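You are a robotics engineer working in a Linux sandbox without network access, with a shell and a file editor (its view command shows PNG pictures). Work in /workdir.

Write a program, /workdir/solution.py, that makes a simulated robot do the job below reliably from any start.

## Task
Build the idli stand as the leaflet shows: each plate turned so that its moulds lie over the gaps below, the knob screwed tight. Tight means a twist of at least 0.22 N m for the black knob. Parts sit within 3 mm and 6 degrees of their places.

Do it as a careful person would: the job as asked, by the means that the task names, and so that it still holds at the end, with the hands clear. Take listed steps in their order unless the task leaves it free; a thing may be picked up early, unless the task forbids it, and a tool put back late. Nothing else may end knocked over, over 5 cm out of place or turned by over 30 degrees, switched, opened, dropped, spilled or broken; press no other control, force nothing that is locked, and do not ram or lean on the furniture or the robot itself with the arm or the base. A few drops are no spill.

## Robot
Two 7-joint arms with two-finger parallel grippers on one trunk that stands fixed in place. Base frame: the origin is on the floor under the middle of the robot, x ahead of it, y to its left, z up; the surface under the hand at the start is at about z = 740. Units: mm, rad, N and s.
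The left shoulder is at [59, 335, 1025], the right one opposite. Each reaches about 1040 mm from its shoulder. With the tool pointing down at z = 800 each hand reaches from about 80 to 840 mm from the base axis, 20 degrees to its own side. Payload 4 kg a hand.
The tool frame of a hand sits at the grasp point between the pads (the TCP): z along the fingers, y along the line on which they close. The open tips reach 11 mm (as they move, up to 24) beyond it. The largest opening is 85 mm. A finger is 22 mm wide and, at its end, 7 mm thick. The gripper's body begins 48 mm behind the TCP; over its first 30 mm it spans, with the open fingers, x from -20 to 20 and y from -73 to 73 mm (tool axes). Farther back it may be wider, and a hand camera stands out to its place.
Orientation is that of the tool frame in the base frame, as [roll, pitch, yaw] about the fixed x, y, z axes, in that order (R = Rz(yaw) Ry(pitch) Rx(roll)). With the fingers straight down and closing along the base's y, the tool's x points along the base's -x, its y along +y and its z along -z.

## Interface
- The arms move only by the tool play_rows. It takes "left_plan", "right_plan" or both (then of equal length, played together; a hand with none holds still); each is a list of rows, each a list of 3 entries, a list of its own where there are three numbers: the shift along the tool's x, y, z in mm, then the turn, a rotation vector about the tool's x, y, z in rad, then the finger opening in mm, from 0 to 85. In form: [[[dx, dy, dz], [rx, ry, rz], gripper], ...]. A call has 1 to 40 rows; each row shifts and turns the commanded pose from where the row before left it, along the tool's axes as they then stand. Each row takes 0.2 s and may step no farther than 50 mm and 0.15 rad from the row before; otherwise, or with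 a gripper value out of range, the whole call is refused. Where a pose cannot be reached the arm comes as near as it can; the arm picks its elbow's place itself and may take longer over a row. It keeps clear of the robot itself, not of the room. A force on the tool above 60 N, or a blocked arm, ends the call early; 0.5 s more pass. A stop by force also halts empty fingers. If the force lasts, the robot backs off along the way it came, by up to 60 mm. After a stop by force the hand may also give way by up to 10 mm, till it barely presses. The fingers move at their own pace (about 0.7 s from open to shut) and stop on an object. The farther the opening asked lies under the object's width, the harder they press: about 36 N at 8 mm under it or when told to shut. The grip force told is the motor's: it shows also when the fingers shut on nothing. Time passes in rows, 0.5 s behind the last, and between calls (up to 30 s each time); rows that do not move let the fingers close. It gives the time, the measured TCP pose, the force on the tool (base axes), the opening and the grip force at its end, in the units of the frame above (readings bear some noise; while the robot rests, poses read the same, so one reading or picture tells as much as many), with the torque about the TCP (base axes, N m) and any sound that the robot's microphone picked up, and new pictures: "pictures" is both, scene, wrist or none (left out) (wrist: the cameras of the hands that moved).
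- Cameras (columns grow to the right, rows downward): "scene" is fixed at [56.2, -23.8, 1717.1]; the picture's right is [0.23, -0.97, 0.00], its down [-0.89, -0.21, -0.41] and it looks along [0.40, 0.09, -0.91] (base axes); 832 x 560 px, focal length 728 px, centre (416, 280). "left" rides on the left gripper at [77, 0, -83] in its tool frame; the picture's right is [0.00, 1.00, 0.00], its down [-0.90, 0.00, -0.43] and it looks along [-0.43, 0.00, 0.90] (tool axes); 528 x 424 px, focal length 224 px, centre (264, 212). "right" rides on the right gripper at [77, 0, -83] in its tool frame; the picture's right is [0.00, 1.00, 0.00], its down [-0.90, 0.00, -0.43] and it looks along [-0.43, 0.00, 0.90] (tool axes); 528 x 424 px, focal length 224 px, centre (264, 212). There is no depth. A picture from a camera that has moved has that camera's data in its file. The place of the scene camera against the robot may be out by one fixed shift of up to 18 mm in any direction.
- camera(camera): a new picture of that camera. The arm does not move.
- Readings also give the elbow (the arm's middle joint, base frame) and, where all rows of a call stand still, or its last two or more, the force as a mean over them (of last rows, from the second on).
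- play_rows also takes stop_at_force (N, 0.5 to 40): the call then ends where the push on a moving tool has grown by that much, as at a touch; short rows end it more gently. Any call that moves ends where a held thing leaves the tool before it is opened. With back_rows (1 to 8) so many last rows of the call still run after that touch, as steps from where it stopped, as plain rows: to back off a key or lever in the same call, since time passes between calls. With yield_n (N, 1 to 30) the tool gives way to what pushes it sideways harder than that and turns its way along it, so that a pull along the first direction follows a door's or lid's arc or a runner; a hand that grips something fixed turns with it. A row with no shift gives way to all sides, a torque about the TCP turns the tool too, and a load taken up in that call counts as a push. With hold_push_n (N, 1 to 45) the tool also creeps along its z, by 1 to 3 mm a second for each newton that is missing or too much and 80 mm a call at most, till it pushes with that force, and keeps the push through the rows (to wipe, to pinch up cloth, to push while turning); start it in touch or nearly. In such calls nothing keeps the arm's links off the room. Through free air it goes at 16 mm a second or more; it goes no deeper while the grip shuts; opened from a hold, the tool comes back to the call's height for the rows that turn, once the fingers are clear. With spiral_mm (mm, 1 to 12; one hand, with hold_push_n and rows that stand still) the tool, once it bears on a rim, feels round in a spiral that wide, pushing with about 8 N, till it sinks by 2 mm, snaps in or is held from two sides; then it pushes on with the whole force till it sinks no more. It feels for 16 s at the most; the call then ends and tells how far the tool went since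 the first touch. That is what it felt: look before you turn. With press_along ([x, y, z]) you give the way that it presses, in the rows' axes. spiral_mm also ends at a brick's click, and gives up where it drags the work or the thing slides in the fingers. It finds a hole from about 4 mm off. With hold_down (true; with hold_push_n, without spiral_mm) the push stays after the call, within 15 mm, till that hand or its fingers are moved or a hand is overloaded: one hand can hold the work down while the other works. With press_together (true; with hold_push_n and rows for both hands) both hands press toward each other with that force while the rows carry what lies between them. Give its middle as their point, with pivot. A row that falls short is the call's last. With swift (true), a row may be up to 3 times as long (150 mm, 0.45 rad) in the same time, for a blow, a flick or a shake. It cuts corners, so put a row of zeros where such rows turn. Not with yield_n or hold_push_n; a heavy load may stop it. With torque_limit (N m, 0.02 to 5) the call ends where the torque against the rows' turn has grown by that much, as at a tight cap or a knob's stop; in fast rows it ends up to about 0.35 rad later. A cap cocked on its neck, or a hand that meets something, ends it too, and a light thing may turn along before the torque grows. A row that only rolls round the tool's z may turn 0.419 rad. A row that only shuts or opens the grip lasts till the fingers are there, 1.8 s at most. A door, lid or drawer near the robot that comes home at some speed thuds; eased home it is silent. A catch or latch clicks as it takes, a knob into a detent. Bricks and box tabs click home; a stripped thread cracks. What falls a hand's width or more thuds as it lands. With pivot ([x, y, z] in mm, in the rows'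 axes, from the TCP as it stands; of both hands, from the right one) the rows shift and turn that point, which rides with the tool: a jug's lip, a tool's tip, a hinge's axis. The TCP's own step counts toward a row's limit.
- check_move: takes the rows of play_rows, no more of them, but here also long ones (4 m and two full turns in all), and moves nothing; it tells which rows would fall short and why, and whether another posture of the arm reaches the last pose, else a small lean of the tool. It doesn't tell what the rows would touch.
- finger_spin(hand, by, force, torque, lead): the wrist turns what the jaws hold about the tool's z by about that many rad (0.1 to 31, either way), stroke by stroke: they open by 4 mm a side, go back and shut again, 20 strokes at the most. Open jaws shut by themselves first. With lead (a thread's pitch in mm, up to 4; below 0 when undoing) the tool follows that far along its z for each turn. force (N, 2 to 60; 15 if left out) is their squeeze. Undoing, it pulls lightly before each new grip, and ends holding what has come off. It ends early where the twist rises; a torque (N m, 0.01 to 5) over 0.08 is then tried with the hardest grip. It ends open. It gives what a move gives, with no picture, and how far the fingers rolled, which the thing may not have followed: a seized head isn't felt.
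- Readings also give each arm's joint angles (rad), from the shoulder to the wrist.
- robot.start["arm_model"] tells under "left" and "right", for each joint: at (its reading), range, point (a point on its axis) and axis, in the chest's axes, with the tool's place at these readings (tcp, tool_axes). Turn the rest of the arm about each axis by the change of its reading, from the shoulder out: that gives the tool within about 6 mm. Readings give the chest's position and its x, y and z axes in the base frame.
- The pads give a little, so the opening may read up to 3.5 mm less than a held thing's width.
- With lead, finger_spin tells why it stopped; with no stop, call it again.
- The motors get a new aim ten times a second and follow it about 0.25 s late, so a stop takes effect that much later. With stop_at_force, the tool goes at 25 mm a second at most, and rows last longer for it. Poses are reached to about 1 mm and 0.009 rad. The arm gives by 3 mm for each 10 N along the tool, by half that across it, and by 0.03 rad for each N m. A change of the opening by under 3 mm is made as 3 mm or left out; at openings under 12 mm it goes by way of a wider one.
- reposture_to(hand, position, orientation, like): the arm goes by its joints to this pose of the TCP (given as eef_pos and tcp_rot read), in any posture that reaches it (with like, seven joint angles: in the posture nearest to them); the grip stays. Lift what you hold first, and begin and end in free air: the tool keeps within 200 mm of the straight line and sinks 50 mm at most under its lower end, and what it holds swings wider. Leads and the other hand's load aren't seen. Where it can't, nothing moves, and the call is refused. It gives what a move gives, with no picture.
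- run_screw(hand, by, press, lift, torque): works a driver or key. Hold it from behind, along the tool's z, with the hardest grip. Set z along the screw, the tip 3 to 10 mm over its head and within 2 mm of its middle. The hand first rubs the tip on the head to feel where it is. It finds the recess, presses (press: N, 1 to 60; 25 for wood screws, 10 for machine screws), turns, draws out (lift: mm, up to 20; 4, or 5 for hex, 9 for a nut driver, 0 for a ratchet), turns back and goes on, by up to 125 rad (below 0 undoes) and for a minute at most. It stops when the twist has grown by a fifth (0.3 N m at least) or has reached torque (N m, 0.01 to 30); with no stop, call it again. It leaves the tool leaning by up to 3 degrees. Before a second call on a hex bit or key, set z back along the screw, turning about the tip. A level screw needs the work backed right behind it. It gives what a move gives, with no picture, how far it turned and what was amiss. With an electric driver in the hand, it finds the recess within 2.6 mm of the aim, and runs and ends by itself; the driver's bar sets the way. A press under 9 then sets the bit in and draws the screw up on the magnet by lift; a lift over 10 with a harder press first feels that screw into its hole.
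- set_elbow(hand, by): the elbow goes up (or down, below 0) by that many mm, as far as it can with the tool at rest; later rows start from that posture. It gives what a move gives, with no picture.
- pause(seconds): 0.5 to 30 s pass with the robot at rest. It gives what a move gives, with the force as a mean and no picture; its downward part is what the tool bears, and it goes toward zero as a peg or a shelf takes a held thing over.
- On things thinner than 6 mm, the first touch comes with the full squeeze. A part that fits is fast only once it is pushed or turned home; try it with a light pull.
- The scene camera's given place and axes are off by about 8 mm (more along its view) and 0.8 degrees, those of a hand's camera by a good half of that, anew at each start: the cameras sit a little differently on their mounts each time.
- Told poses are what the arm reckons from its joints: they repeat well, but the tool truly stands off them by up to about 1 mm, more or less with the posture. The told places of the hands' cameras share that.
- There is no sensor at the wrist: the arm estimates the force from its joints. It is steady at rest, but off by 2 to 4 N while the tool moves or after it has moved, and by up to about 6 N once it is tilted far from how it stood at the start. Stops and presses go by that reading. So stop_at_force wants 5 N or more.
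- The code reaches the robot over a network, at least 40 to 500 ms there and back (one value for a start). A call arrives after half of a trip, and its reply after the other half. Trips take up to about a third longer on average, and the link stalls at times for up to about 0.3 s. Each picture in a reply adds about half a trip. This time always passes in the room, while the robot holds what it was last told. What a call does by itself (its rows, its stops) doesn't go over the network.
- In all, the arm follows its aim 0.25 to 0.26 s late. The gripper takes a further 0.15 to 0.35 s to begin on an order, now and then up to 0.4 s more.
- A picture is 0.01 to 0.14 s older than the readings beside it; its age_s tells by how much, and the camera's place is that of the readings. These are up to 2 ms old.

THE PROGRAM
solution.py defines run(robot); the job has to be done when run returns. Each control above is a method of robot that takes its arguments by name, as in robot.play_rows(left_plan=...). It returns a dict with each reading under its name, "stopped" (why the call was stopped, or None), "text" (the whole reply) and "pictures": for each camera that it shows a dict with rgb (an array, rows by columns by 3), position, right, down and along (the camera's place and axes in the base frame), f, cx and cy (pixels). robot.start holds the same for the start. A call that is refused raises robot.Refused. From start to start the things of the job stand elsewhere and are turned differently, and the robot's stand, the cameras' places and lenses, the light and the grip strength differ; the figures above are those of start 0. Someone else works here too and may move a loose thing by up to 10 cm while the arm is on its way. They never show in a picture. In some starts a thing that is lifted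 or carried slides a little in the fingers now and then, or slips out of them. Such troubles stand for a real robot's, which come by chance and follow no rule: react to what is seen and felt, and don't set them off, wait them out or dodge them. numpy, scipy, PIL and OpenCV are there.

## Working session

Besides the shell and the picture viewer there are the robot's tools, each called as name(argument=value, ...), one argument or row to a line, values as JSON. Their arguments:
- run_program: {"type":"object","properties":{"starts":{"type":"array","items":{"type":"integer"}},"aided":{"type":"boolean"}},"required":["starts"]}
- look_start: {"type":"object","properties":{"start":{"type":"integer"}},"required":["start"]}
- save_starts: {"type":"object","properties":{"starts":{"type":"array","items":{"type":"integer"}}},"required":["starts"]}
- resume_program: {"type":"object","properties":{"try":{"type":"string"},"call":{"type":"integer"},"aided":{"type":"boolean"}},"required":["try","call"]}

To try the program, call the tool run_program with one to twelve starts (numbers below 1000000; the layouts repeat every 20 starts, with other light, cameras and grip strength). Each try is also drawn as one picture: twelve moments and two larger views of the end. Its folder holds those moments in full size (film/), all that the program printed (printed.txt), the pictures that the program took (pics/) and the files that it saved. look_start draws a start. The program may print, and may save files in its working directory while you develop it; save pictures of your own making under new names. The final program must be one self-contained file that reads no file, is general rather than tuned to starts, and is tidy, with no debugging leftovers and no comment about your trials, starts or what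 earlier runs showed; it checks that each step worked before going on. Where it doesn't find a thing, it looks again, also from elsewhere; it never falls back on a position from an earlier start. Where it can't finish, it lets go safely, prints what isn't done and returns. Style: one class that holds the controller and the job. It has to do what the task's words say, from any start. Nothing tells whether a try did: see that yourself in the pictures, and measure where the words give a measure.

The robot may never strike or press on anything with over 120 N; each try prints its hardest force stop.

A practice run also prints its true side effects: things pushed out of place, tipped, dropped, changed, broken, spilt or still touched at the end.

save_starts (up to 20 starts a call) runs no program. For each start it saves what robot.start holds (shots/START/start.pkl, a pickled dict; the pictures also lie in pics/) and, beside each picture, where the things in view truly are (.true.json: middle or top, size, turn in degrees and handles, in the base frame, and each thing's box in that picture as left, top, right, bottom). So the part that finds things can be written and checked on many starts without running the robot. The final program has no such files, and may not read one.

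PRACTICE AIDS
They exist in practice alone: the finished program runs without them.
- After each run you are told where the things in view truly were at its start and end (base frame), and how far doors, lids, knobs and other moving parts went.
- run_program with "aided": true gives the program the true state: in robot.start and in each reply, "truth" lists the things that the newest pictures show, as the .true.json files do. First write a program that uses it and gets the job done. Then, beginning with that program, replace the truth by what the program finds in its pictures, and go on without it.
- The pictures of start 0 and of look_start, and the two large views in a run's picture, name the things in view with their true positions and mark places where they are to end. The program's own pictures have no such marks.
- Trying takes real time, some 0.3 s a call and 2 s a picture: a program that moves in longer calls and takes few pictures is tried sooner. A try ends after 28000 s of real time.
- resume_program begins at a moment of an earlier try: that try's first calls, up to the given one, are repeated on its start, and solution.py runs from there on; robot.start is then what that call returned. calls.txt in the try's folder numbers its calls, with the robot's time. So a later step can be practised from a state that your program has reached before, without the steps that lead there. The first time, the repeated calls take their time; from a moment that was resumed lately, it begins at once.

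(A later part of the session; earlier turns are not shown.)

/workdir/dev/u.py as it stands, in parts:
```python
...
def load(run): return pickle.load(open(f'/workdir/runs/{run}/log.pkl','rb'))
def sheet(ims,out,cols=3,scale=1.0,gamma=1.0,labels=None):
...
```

```bash
cd /workdir; ls; ls dev runs; cd dev; cat p_head.py p_geo.py p_motion.py p_dbg.py
```

```text
dev
pics
runs
shots
solution.py
start0
dev:
a.py
a.txt
b.py
e0.npy
g1.py
g2.py
g3.py
kin.py
lib0.py
m.py
o1.png
o2.png
p_dbg.py
p_geo.py
p_head.py
p_motion.py
sc0.png
sc1.png
sc2.png
sc3.png
sc4.png
t1.py
t2.py
u.py

runs:
002_start0
003_start0
004_start0
005_start0
006_start0
007_start1
007_start2
007_start3
007_start4
007_start5
007_start6
"""Build the idli stand: four times a spacer sleeve and a plate, then the washer and the knob.

Lengths are in mm, angles in rad.  A hand pose is [x, y, z, yaw, lean]: the TCP, the turn about the
vertical, and how far the hand leans over to its camera's side.  Parts that go far down the rod are
held with a leaning hand, so that the rod passes beside the palm and nothing has to be let fall.
"""
from types import SimpleNamespace

import cv2
import numpy as np
from scipy import ndimage
from scipy.optimize import least_squares
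from scipy.spatial.transform import Rotation

HANDS = ("left", "right")
SIDE = {"left": 1.0, "right": -1.0}

# ---------------------------------------------------------------------------------- hand and arm

PAD_HALF = 11.0
EASY_POSTURE = np.array([-0.14, 0.52, -0.75, 1.39, 0.35, 1.37, 2.53])


def wrap(angle, period=2 * np.pi):
    return (angle + period / 2) % period - period / 2


def heading(angle):
    return np.stack([np.cos(angle), np.sin(angle), np.zeros_like(angle)], -1)


def tool_axes(yaw, lean):
    """The tool's axes, as columns, for one or many poses."""
    yaw, lean = np.broadcast_arrays(np.asarray(yaw, float), np.asarray(lean, float))
    ahead, up = heading(yaw), np.array([0.0, 0.0, 1.0])
    cos, sin = np.cos(lean)[..., None], np.sin(lean)[..., None]
    return np.stack([-ahead * cos - up * sin, heading(yaw + np.pi / 2), ahead * sin - up * cos], -1)


def tip_reach(opening):
    """How far the fingertips stand beyond the TCP; they swing on links 57 mm long."""
    return np.sqrt(57.0 ** 2 - (opening / 2 - 5.5) ** 2) - 32.5


def pose_for(point, in_hand, yaw, lean):
    """The pose that puts the tool's point in_hand on a point of the room."""
    return np.r_[point - tool_axes(yaw, lean) @ in_hand, yaw, lean]


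def raised(pose, by):
    return pose + np.array([0, 0, by, 0, 0])


def hand_boxes(opening):
    """Boxes round the hand, as lowest and highest corner in the tool frame."""
    tip, inner = tip_reach(opening), opening / 2
    boxes = [[(-20, -45, -104), (20, 45, -48)], [(-38, -40, -140), (38, 40, -104)],
             [(-48, -48, -330), (48, 48, -140)], [(40, -46, -200), (82, 46, -135)],
             [(-55, -20, -120), (-27, 20, -82)], [(60, -16, -118), (99, 16, -79)]]
    for half, outer, back, front in ((PAD_HALF, inner + 13, tip - 40, tip),
                                     (19, inner + 26, tip - 52, tip - 36), (19, 72, -83, tip - 52)):
        boxes += [[(-half, inner, back), (half, outer, front)], [(-half, -outer, back), (half, -inner, front)]]
    return np.array(boxes, float)


def clearance(pose, opening, points):
    """The least distance from the hand to any of the points."""
    local = ((points - pose[:3]) @ tool_axes(pose[3], pose[4]))[:, None]
    boxes = hand_boxes(opening)
    outside = np.maximum(np.maximum(boxes[:, 0] - local, local - boxes[:, 1]), 0)
    return np.sqrt((outside ** 2).sum(-1).min())


def ring(centre, radius, count):
    return np.asarray(centre, float) + radius * heading(np.arange(count) * 2 * np.pi / count)


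def column(xy, radius, bottom, top):
    """Points all over the side of an upright cylinder."""
    count = int(np.clip(radius, 8, 64))
    return np.vstack([ring([xy[0], xy[1], z], radius, count) for z in np.arange(top, bottom - 1e-6, -8.0)])


def arm_chain(model, angles):
    """For rows of joint angles: the TCP, the tool's axes, and each joint's place and axis."""
    turn, shift = np.tile(np.eye(3), (len(angles), 1, 1)), np.zeros((len(angles), 3))
    places, axes = [], []
    for point, axis, change in zip(model.point, model.axis, (angles - model.at).T):
        places.append(turn @ point + shift)
        axes.append(turn @ axis)
        cross = np.cross(np.eye(3), axis)
        turn = turn @ (np.eye(3) + np.sin(change)[:, None, None] * cross
                       + (1 - np.cos(change))[:, None, None] * (cross @ cross))
        shift = places[-1] - turn @ point
    return turn @ model.tcp + shift, turn @ model.tool, np.stack(places, 1), np.stack(axes, 1)


def arm_follow(model, angles, paths, other_arm):
    """Follow many paths of poses as the arm would, with the least joint motion.

    Returns the last joint angles and each path's strain: 0 is easy, 1 or more is not to be tried.
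    """
    angles = np.tile(angles, (len(paths), 1))
    strain = np.zeros(len(paths))
    for start, end in zip(paths.swapaxes(0, 1)[:-1], paths.swapaxes(0, 1)[1:]):
        steps = int(np.abs((end - start) / [30, 30, 30, 0.12, 0.08]).max()) + 1
        for share in np.linspace(0, 1, steps + 1)[1:]:
            pose = start + share * (end - start)
            goal = tool_axes(pose[:, 3], pose[:, 4])
            for _ in range(2):
                tcp, tool, places, axes = arm_chain(model, angles)
                miss = np.c_[(pose[:, :3] - tcp) / 300, np.cross(tool, goal, axis=1).sum(2) / 2]
                jac = np.concatenate([np.cross(axes, tcp[:, None] - places) / 300, axes], 2)
                gram = jac.swapaxes(1, 2) @ jac
                angles = angles + (jac @ np.linalg.solve(gram + 1e-4 * np.eye(6), miss[..., None]))[..., 0]
            room = np.minimum(angles - model.range[:, 0], model.range[:, 1] - angles).min(1)
            agility = np.sqrt(np.abs(np.linalg.eigvalsh(gram)[:, 0]))
            apart = np.linalg.norm(arm_points(tcp, places)[:, :, None] - other_arm, axis=-1).min((1, 2))
            strain = np.max([strain, (0.45 - room) / 0.38, (0.3 - agility) / 0.26, (240 - apart) / 90,
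                             (1200 - places[:, 3, 2]) / 180, np.linalg.norm(miss, axis=1) / 0.02], axis=0)
    return angles, strain


def arm_points(tcp, places):
    """Points along the arm from the shoulder to the TCP."""
    joints = np.stack([places[:, 1], places[:, 3], places[:, 5], tcp], 1)
    return np.concatenate([joints[:, :-1] * (1 - s) + joints[:, 1:] * s for s in (0.25, 0.5, 0.75, 1)], 1)


class IdliStand:
    """The controller and the job."""

    def __init__(self, robot):
        self.robot = robot
        self.state = robot.start
        self.models = {hand: self.arm_model(hand) for hand in HANDS}
        self.opening = {hand: 85.0 for hand in HANDS}
        self.aim, self.aim_axes = {}, {}
        for hand in HANDS:
            self.aim[hand] = np.zeros(5)
            self.adopt_pose(hand)

    # ------------------------------------------------------------------------------------ motion

    def arm_model(self, hand):
        told, chest = self.state["arm_model"][hand], np.array(self.state["chest position"])
        axis = np.array(told["axis"])
        return SimpleNamespace(at=np.array(told["at"]), range=np.array(told["range"]),
                               point=np.array(told["point"]) + chest, tcp=np.array(told["tcp"]) + chest,
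                               axis=axis / np.linalg.norm(axis, axis=1)[:, None], tool=np.array(told["tool_axes"]).T)

    def measured(self, hand):
        return (np.array(self.state[hand + "_eef_pos"], float),
                Rotation.from_euler("xyz", self.state[hand + "_tcp_rot"]).as_matrix())

    def joints(self, hand):
        return np.array(self.state[hand + "_joint angles"], float)

    def adopt_pose(self, hand):
        """Take the measured pose for the commanded one."""
        tcp, axes = self.measured(hand)
        yaw = np.arctan2(-axes[0, 1], axes[1, 1])
        yaw = self.aim[hand][3] + wrap(yaw - self.aim[hand][3])
        self.aim[hand], self.aim_axes[hand] = np.r_[tcp, yaw, np.arctan2(-axes[2, 0], -axes[2, 2])], axes

    def rows_through(self, hand, poses, step):
        """The rows that lead through the poses, and the pose after each row."""
        rows, passed = [], []
        here, axes = self.aim[hand], self.aim_axes[hand]
        for pose in poses:
            start, change = here, pose - here
            count = int(max(np.linalg.norm(change[:3]) / step, np.linalg.norm(change[3:]) / 0.125)) + 1
            for share in np.linspace(0, 1, count + 1)[1:]:
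                there = start + share * change
                goal = tool_axes(there[3], there[4])
                rows.append([(axes.T @ (there - here)[:3]).tolist(),
                             Rotation.from_matrix(axes.T @ goal).as_rotvec().tolist(), float(self.opening[hand])])
                passed.append(there)
                here, axes = there, goal
        return rows, passed

    def move(self, hand, *poses, step=40.0, **options):
        """Go through the poses in straight lines.  False if the arm was stopped or fell short."""
        rows, passed = self.rows_through(hand, poses, step)
        for first in range(0, len(rows), 40):
            self.state = self.robot.play_rows(**{hand + "_plan": rows[first:first + 40]}, **options)
            self.aim[hand] = passed[first:first + 40][-1]
            self.aim_axes[hand] = tool_axes(*self.aim[hand][3:])
            if self.state["stopped"] or "out of reach" in self.state["text"]:
                self.adopt_pose(hand)
                return False
        return True

    def grip(self, hand, opening):
        """Drive the fingers to an opening; gives the opening that they reach."""
        self.opening[hand] = float(opening)
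        self.state = self.robot.play_rows(**{hand + "_plan": [[[0, 0, 0], [0, 0, 0], float(opening)]]})
        return self.state[hand + "_finger_gap"]

    def other_arm(self, hand):
        other = HANDS[hand == "left"]
        tcp, _, places, _ = arm_chain(self.models[other], self.joints(other)[None])
        return arm_points(tcp, places)[0]

    def strains(self, hand, paths):
        paths = np.array([[self.aim[hand], *path] for path in paths])
        return arm_follow(self.models[hand], self.joints(hand), paths, self.other_arm(hand))[1]


# ---- development wrapper
import pickle as _pk, sys as _sys, time as _tm
class _Log:
    def __init__(s, robot):
        s._r = robot; s.Refused = robot.Refused; s.start = robot.start; s.log = [('start', {}, s._pack(robot.start), [])]
    def _pack(s, r):
        r = dict(r); r['pictures'] = {k: dict(v, rgb=cv2.imencode('.png', v['rgb'])[1].tobytes()) for k, v in (r.get('pictures') or {}).items()}
        return r
    def __getattr__(s, n):
        f = getattr(s._r, n)
        def call(**k):
            fr = _sys._getframe(1); st = []
            while fr and fr.f_code.co_name != 'run': st.append(fr.f_code.co_name); fr = fr.f_back
            r = f(**k); s.log.append((n, k, s._pack(r), st[::-1])); return r
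        return call
_run = run
def run(robot):
    w = _Log(robot)
    try: _run(w)
    finally: _pk.dump(w.log, open('log.pkl', 'wb'))
```

```bash
cd /workdir/dev; cat t1.py; cat u.py; cat g2.py; cat g3.py
```

```text
    def say(self, hand, tag):
        t = self.state
        print(tag, hand, t['clock'], 'aim', np.round(self.aim[hand], 2).tolist(), 'at', t[hand+'_eef_pos'], 'F', t[hand+'_ft_force'], 'T', t[hand+'_ft_torque'], 'gap', t[hand+'_finger_gap'], t[hand+'_grasp_force'],
              [l[:200] for l in t['text'].split('\n') if not l.startswith(('left_', 'right_', 'chest', 'clock', 'left joints', 'right joints'))])

    def pic(self, cam):
        r = self.robot.camera(camera=cam)
        if 'truth' in r: self.truth = r['truth']
        return r

    def park(self, hand, S):
        s = SIDE[hand]
        self.move(hand, np.r_[self.aim[hand][:2], 1000, self.aim[hand][3:]], np.array([S[0]-40, S[1]+s*350, 1000, -s*0.4, 0.2]))

    def test(self):
        S = np.array([508.5, -12.5]); T = 740
        jobs = [('left','s',(410,94),0),('left','p',(550,231),74),('left','s',(354,79),0),('left','p',(332.5,221),105),
                ('right','s',(341,-10),0),('right','p',(532,-213),132),('right','s',(243,7),0),('right','p',(316,-232),-91),('right','w',(385.5,7.5),0),('right','k',(362,-89),0)]
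        top = 751.; last = None; cur = None
        for hand, kind, xy, yaw in jobs:
            s = SIDE[hand]; other = HANDS[hand == 'left']
            if cur != hand: self.park(other, S); cur = hand
            self.opening[hand] = 85
            self.move(hand, np.r_[self.aim[hand][:2], 980, self.aim[hand][3:]], np.r_[np.r_[S, 950]-45*heading(np.array(s*.4)), s*.4, .35]); self.pic(hand); self.pic(other)
            width, corner, hgt, under = {'s':(18,4,22,0),'p':(22,15.3,24.6,13),'w':(26,.7,5,0),'k':(34,12,31,0)}[kind]
            op = width+16
            rod = column(S, 4, T, 907)
            cands = []
            for lean in (0, .35, .5, .61):
                off = 11 if lean == 0 else 4
                R = tool_axes(0, lean); ih = np.array([11, 0, tip_reach(width)]) + R.T@np.array([off, 0, -corner])
                seat = pose_for(np.r_[S, top-under], ih, 0, lean)
                c = clearance(seat, op, rod)
                if c < 5: continue
                for g in np.arange(-1, 2.6, .15)*s:
                    for p in (np.arange(-.6, 2, .3)*s if kind != 'p' or last is None else g+wrap(last+np.pi/4-np.radians(yaw), np.pi/2)+np.pi/2*np.arange(-1, 2)):
                        G = pose_for(np.r_[xy, T], ih, g, lean)
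                        if clearance(G, op, column(S, 80, T, max(top, 760)) if last is not None else rod) < 8: continue
                        cands.append([raised(G, 195), G, raised(G, 195), pose_for(np.r_[S, 935], ih, p, lean), pose_for(np.r_[S, top-under], ih, p, lean)])
                if cands: break
            cands = np.array(cands); st = self.strains(hand, cands)
            k = np.argmin(st+0.05*abs(cands[:, 0, 3]-cands[:, 3, 3])); A, G, _, B, P = cands[k]
            print('PLAN', kind, len(cands), st[k].round(2), (st < 1).mean().round(2), G.round(2), P.round(2), c)
            self.move(hand, A, raised(G, 45)); self.pic(hand)
            self.grip(hand, op)
            self.move(hand, raised(G, 6)); self.move(hand, G, step=3, stop_at_force=6); self.say(hand, 'down'); self.pic(hand)
            self.grip(hand, 0); self.say(hand, 'shut'); self.pic(hand)
            self.move(hand, raised(G, 30), step=10); self.say(hand, 'lift'); self.pic(hand)
            self.move(hand, A, B); self.say(hand, 'over'); self.pic(hand); self.pic(other)
            if kind == 'p': last = np.radians(yaw)+P[3]-G[3]
            tip = B.copy(); tip[2] += 907-under-935
            self.move(hand, raised(tip, 4)); self.say(hand, 'tip')
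            if kind == 'k': break
            ok = self.move(hand, raised(P, -4), step=5, stop_at_force=6); self.say(hand, 'seat %.1f' % (self.aim[hand][2]-P[2])); self.pic(hand); self.pic(other)
            top = top+self.aim[hand][2]-P[2]+hgt-under; print('top', top)
            self.grip(hand, op); self.move(hand, B); self.say(hand, 'clear')
            print([(t['name'], t['centre'], t['yaw'], t['tilt']) for t in self.truth if np.hypot(*(np.array(t['centre'][:2])-S)) < 30])
        self.move(hand, raised(tip, -15), step=2, stop_at_force=6); self.say(hand, 'knob on %.1f' % (self.aim[hand][2]-tip[2])); self.pic(hand); self.pic(other)
        for i in range(4):
            self.state = self.robot.finger_spin(hand=hand, by=25, lead=1.0, torque=0.35); self.adopt_pose(hand); self.say(hand, 'spin'); self.pic(hand); self.pic(other)
            print([(t['name'], t['centre'], t['yaw'], t['tilt']) for t in self.truth if np.hypot(*(np.array(t['centre'][:2])-S)) < 30])
        self.grip(hand, 60); self.move(hand, raised(self.aim[hand], 60)); self.pic(hand); self.pic('scene')


def run(robot):
    IdliStand(robot).test()
import pickle,numpy as np,cv2
from PIL import Image,ImageDraw
def load(run): return pickle.load(open(f'/workdir/runs/{run}/log.pkl','rb'))
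def sheet(ims,out,cols=3,scale=1.0,gamma=1.0,labels=None):
    o=[]
    for k,i in enumerate(ims):
        if gamma!=1: i=(255*(i/255.)**gamma).astype(np.uint8)
        i=Image.fromarray(np.ascontiguousarray(i)); i=i.resize((int(i.width*scale),int(i.height*scale)),Image.BICUBIC).convert('RGB')
        if labels: ImageDraw.Draw(i).text((3,3),str(labels[k]),fill=(255,255,0))
        o.append(i)
    w=max(i.width for i in o);h=max(i.height for i in o); rows=(len(o)+cols-1)//cols
    im=Image.new('RGB',(w*cols,h*rows))
    for k,i in enumerate(o): im.paste(i,((k%cols)*w,(k//cols)*h))
    im.save(out)
def ray(P,u,v):
    d=P['along']+P['right']*(u-P['cx'])/P['f']+P['down']*(v-P['cy'])/P['f']; return d
def hit(P,u,v,ax,val):
    d=ray(P,u,v); return P['position']+d*(val-P['position'][ax])/d[ax]
def proj(P,X):
    X=np.asarray(X,float)-P['position']; z=X@P['along']
    return np.stack([P['cx']+P['f']*(X@P['right'])/z,P['cy']+P['f']*(X@P['down'])/z],-1)
from scipy.spatial.transform import Rotation as Rot
from scipy import ndimage as ni
from scipy.optimize import least_squares
def cal(P,e):
    A=np.c_[P['right'],P['down'],P['along']]; B=A@Rot.from_rotvec(e[3:6]).as_matrix()
    Q=dict(P); Q['position']=P['position']+A@e[:3]; Q['right'],Q['down'],Q['along']=B.T
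    return Q
def circ(c,r,n=72,a=None):
    if a is None: a=np.arange(n)*2*np.pi/n
    return np.c_[c[0]+r*np.cos(a),c[1]+r*np.sin(a),np.full(len(a),c[2])]
def overlay(P,curves,center,w,s,gamma=0.6):
    x,y=np.round(proj(P,center)).astype(int)
    im=cv2.copyMakeBorder(P['rgb'],300,300,300,300,0)[y-w+300:y+w+300,x-w+300:x+w+300]
    im=(255*(im/255.)**gamma).astype(np.uint8)
    im=cv2.resize(im,None,fx=s,fy=s,interpolation=cv2.INTER_CUBIC)
    for C in curves:
        for p in (proj(P,C)-[x-w,y-w])*s-.5:
            cv2.circle(im,tuple(int(round(v)) for v in p),1,(255,255,0),-1)
    return im
def pics(run,path=None):
    L=pickle.load(open(path or f'/workdir/runs/{run}/log.pkl','rb')); out=[]; st=L[0][2]
    for i,(n,k,r,fr) in enumerate(L):
        if 'clock' in r: st=r
        for c,P in r.get('pictures',{}).items():
            P=dict(P); P['rgb']=cv2.imdecode(np.frombuffer(P['rgb'],np.uint8),1); P.update(i=i,cam=c,st=st,fr=fr,truth=r.get('truth')); out.append(P)
    return out
from u import *
from scipy.optimize import least_squares
from scipy.spatial.transform import Rotation as Rot
from scipy import ndimage as ni
l=load('004_start0')
def ortho(P,c,z,half,res):
    g=np.arange(-half,half+1e-6,res); X,Y=np.meshgrid(c[0]+g,c[1]+g)
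    uv=proj(P,np.stack([X,Y,np.full_like(X,z)],-1)).astype(np.float32)
    return cv2.remap(P['rgb'].astype(np.float32),uv[...,0]-.5,uv[...,1]-.5,cv2.INTER_CUBIC),g
def model(p):
    r1,r2,a=p
    out=[]
    for k in range(4):
        b=np.pi/4+k*np.pi/2
        for r,da in((r1,0),(r2,a),(r2,-a)): out.append([r*np.cos(b+da),r*np.sin(b+da)])
    return np.array(out)
def rot(a): return np.array([[np.cos(a),-np.sin(a)],[np.sin(a),np.cos(a)]])
obs=[]
c0=np.array([333,221.]);y0=np.radians(105)
for i in range(10):
    P=l[i][2]
    o,g=ortho(P,c0,754,90,0.5); r=np.log(o[...,0].clip(0)+10)
    d=ni.gaussian_filter(r,5)-ni.gaussian_filter(r,2)
    M=model((61,70,0.1))@rot(y0).T
    best=max(((ni.map_coordinates(d,[(M[:,1]+dy+90)*2,(M[:,0]+dx+90)*2],order=1).sum(),dx,dy) for dx in np.arange(-8,8,.5) for dy in np.arange(-8,8,.5)))
    n=0
    for k,m in enumerate(M+best[1:]):
        x,y=np.round((m+90)*2).astype(int); w=d[y-5:y+6,x-5:x+6]; a,b=np.unravel_index(w.argmax(),w.shape)
        if w.max()<0.1 or a in(0,10) or b in(0,10): continue
        y+=a-5;x+=b-5
        sx=(d[y,x-1]-d[y,x+1])/2/(d[y,x-1]-2*d[y,x]+d[y,x+1]); sy=(d[y-1,x]-d[y+1,x])/2/(d[y-1,x]-2*d[y,x]+d[y+1,x])
        X=np.r_[c0+np.array([x+sx,y+sy])/2-90,754]; obs.append((i,k,proj(P,X))); n+=1
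    print(i,best,n)
def cal(P,e):
    A=np.c_[P['right'],P['down'],P['along']]; B=A@Rot.from_rotvec(e[3:6]).as_matrix()
    Q=dict(P); Q['position']=P['position']+A@e[:3]; Q['right'],Q['down'],Q['along']=B.T
    if len(e)>6: Q['f']=P['f']*(1+e[6]); Q['k']=e[7]
    return Q
def res(x,extra):
    e=x[:8] if extra else x[:6]
    M=model(x[12:15])@rot(x[11]).T+x[8:10]
    r=[]
    for i,k,uv in obs:
        Q=cal(l[i][2],e); p=proj(Q,np.r_[M[k],x[10]])
        if extra:
            q=(p-[264,212])/Q['f']; p=q*(1+e[7]*(q@q))*Q['f']+[264,212]
        r.append(p-uv)
    return np.r_[np.ravel(r),x[6:8]*1e-3]
for extra in(0,1):
    s=least_squares(res,np.r_[np.zeros(8),c0,754,y0,61,70,.1],args=(extra,),loss='soft_l1',f_scale=.5,x_scale='jac')
    print(np.round(s.x,4),np.degrees(s.x[11]),np.sqrt(np.mean(s.fun**2)),np.median(abs(s.fun)))
    r=s.fun[:-2].reshape(-1,2); I=np.array([o[0] for o in obs])
    print([ (np.round(r[I==i].mean(0),2).tolist(),round(r[I==i].std(0).mean(),2)) for i in range(10)])
    print(np.round(np.sqrt(np.diag(np.linalg.inv(s.jac.T@s.jac)))*0.3,4))
    if not extra: np.save('e0.npy',s.x)
from u import *
l=load('004_start0'); e=np.load('e0.npy')[:6]
V=[cal(x[2],e) for x in l]
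def fit(views,c,r,sign=0,rng=2.0,name='',fixz=False):
    x=np.r_[c,r].astype(float)
    for it in range(4):
        obs=[]
        for i in views:
            P=V[i]; im=ni.gaussian_filter(P['rgb'][...,0].astype(float),0.5); a=np.arange(90)*2*np.pi/90
            p=proj(P,circ(x,x[3],a=a)); t=proj(P,circ(x,x[3],a=a+.01))-p; o=proj(P,circ(x,x[3]+.1,a=a))-p
            n=np.c_[t[:,1],-t[:,0]]; n/=np.linalg.norm(n,axis=1)[:,None]; n*=np.sign((n*o).sum(1))[:,None]
            s=np.arange(-rng,rng+.01,.1); q=p[:,None]+s[None,:,None]*n[:,None]
            f=lambda q: ni.map_coordinates(im,[q[...,1]-.5,q[...,0]-.5],order=3)
            g=f(q+.5*n[:,None])-f(q-.5*n[:,None]); g=abs(g) if sign==0 else g*sign
            k=g.argmax(1); ok=(k>0)&(k<len(s)-1)&(g.max(1)>5)
            obs.append((P,a[ok],n[ok],(p+s[k][:,None]*n)[ok]))
        def res(y): return np.r_[np.concatenate([((proj(P,circ(y,y[3],a=a))-q)*n).sum(1) for P,a,n,q in obs]),(y[2]-c[2])*(100 if fixz else 0)]
        s=least_squares(res,x,loss='cauchy',f_scale=.3); x=s.x
    print(name,np.round(x,2),np.median(abs(s.fun)).round(2),len(s.fun)); return x
pv=[0,1,2,3,4,5,7,9]
fit(pv,(332.3,220.9,765),5,1,name='hub bore')
fit(pv,(332.3,220.9,765),11,0,name='hub outer')
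fit(pv,(332.3,220.9,758),80,-1,name='rim')
y=np.radians(105.07)
for k in range(4): 
    x=fit(pv,(332.3+46*np.cos(y+k*np.pi/2),220.9+46*np.sin(y+k*np.pi/2),754.4),28,0,name='mould'); print(np.hypot(x[0]-332.26,x[1]-220.88))
fit([18,19,20],(354,79,762),5,1,name='sl bore')
fit([18,19,20],(354,79,762),9,-1,name='sl outer')
fit([18,19,20],(386,7,745),13,-1,name='wash outer')
fit([18,19,20],(386,7,745),5,1,name='wash bore')
fit([19,20,21,22],(509,-12,744),62,-1,name='foot')
ims=[]
ims.append(overlay(V[25],[circ((509,-12.5,740),62),circ((509,-12.5,744),62),circ((509,-12.5,750),12,36)],(509,-12,745),90,5))
ims.append(overlay(V[7],[circ((332.3,220.9,765),11,36),circ((332.3,220.9,754.4),11,36),circ((332.3,220.9,758),80)],(332,221,760),150,3))
sheet(ims,'o1.png',2)
```

View /workdir/start0/pics/000_scene.png

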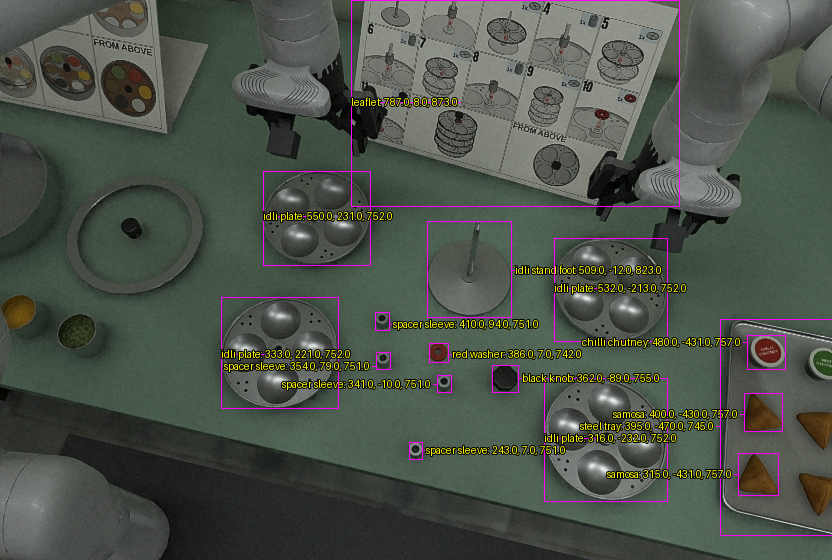

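```bash
cd /workdir/dev; nproc; free -g; cat t2.py; python -c "
from u import *
import json
print(open('/workdir/shots/0/pics/'+sorted(__import__('os').listdir('/workdir/shots/0/pics'))[2]).read()[:1500] if 0 else __import__('os').listdir('/workdir/shots/0'), __import__('os').listdir('/workdir/shots/0/pics'))
ims=[];lab=[]
for s in range(0,12):
    st=pickle.load(open(f'/workdir/shots/{s}/start.pkl','rb'))
    for c in ('left','right'):
        ims.append(st['pictures'][c]['rgb']); lab.append(f'{s} {c}')
sheet(ims,'o1.png',4,0.8,labels=lab)
"
```

```text
2
               total        used        free      shared  buff/cache   available
Mem:               3           0           3           0           0           3
Swap:              0           0           0

    def things(self):
        return self.state['truth']

    def near(self, name, p):
        c = [t for t in self.things() if t['name'] == name]
        return min(c, key=lambda t: np.linalg.norm(np.array(t['centre'])-p))

    def watch(self, tag, skip=None):
        for t in self.things():
            key = (t['name'], tuple(t['centre']))
            if t is skip or t['name'] not in self.names: continue
            old = [o for o in self.prev if o['name'] == t['name']]
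            if old and min(np.linalg.norm(np.array(o['centre'])-t['centre']) for o in old) > 3 and len(old) >= len([x for x in self.things() if x['name'] == t['name']]):
                print('MOVED', tag, self.state['clock'], t['name'], t['centre'], t['yaw'], t['tilt'], 'was', [o['centre'] for o in old], 'hands', self.state['left_eef_pos'], self.state['right_eef_pos'])
        self.prev = self.things()

    def test(self):
        T = 740
        self.names = {'spacer sleeve': (18, 4, 22), 'idli plate': (22, 15.5, 24.6), 'red washer': (26, 1, 5), 'black knob': (34, 12, 31), 'idli stand foot': None}
        self.prev = self.things()
        S = np.array(self.near('idli stand foot', 0)['centre'][:2])
        def park(hand):
            s = SIDE[hand]
            self.move(hand, np.r_[self.aim[hand][:2], 1000, self.aim[hand][3:]], np.array([S[0]-40, S[1]+s*350, 1000, -s*0.2, 0.2]))
        park('left'); park('right'); self.robot.camera(camera='scene'); self.state = self.robot.pause(seconds=.5); self.watch('park')
        parts = sorted([t for t in self.things() if self.names.get(t['name'])], key=lambda t: (t['centre'][1] < S[1], t['name'] != 'spacer sleeve'))
        cur = 'left'
        for t in parts:
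            hand = 'left' if t['centre'][1] >= S[1] else 'right'; s = SIDE[hand]
            if hand != cur: park(cur); cur = hand
            name = t['name']; width, corner, hgt = self.names[name]; op = width+16
            for attempt in range(2):
                t = self.near(name, np.array(t['centre'])); xy = np.array(t['centre'][:2]); S = np.array(self.near('idli stand foot', 0)['centre'][:2])
                lean = .5 if name in ('spacer sleeve', 'idli plate') else 0
                off = 11 if lean == 0 else 4
                ih = np.array([11, 0, tip_reach(width)]) + tool_axes(0, lean).T@np.array([off, 0, -corner])
                obs = np.vstack([column(S, 4, T, 907)]+[column(o['centre'], o['size'][0]/2, T, o['foot_top_z'][1] if o['name'] != 'idli plate' else 758) for o in self.things() if self.names.get(o['name']) and o is not t])
                c = []
                for g in np.arange(-1, 2.6, .15)*s:
                    G = pose_for(np.r_[xy, T], ih, g, lean)
                    if clearance(G, op, obs) > 6: c.append([raised(G, 195), G, raised(G, 195), pose_for(np.r_[S, 935], ih, g, lean)])
                if not c: print('no grasp', name); break
                st = self.strains(hand, c); A, G, _, B = c[int(np.argmin(st))]
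                self.opening[hand] = op
                self.move(hand, A); self.watch('above '+name)
                self.move(hand, raised(G, 60)); self.watch('hover '+name)
                self.move(hand, raised(G, 28)); self.watch('low '+name)
                if np.linalg.norm(np.array(self.near(name, np.r_[xy, 750])['centre'][:2])-xy) < 2: break
                self.move(hand, A)
            else: continue
            if not c: continue
            self.move(hand, G, step=5, stop_at_force=6); self.watch('down '+name)
            self.grip(hand, 0); rel = []; bad = False
            for tag, P in (('shut', None), ('l30', raised(G, 30)), ('l90', raised(G, 90)), ('top', A), ('over', B), ('back', A), ('low', raised(G, 12))):
                if P is not None: self.move(hand, P)
                p, R = self.measured(hand); o = self.near(name, p+R@[0, 0, 15])
                r = R.T@(np.array(o['centre'])-p); rel.append((tag, r.round(1).tolist(), o['yaw'], o['tilt'], self.state[hand+'_finger_gap'], self.state.get('heard'), self.state['stopped']))
                self.watch(tag, o)
                if not bad and (np.linalg.norm(r-rel[0][1]) > 1.8 or o['tilt'] > 1): bad = True; self.robot.camera(camera=hand); self.robot.camera(camera='scene')
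                if np.linalg.norm(r-rel[0][1]) > 30: print('LOST', o, self.state['text'].split('\n')[-3:]); break
            print('SLIP' if bad else 'ok', name, self.state['clock'], rel if bad else '')
            if np.linalg.norm(r-rel[0][1]) <= 30: self.move(hand, raised(G, -2), step=3, stop_at_force=6); self.grip(hand, op); self.move(hand, A)
            self.prev = self.things()


def run(robot):
    IdliStand(robot).test()
['start.pkl', 'pics'] ['000_scene.png', '000_left.json', '000_left.png', '000_scene.json', '000_scene.true.json', '000_right.true.json', '000_right.png', '000_left.true.json', '000_right.json']
```

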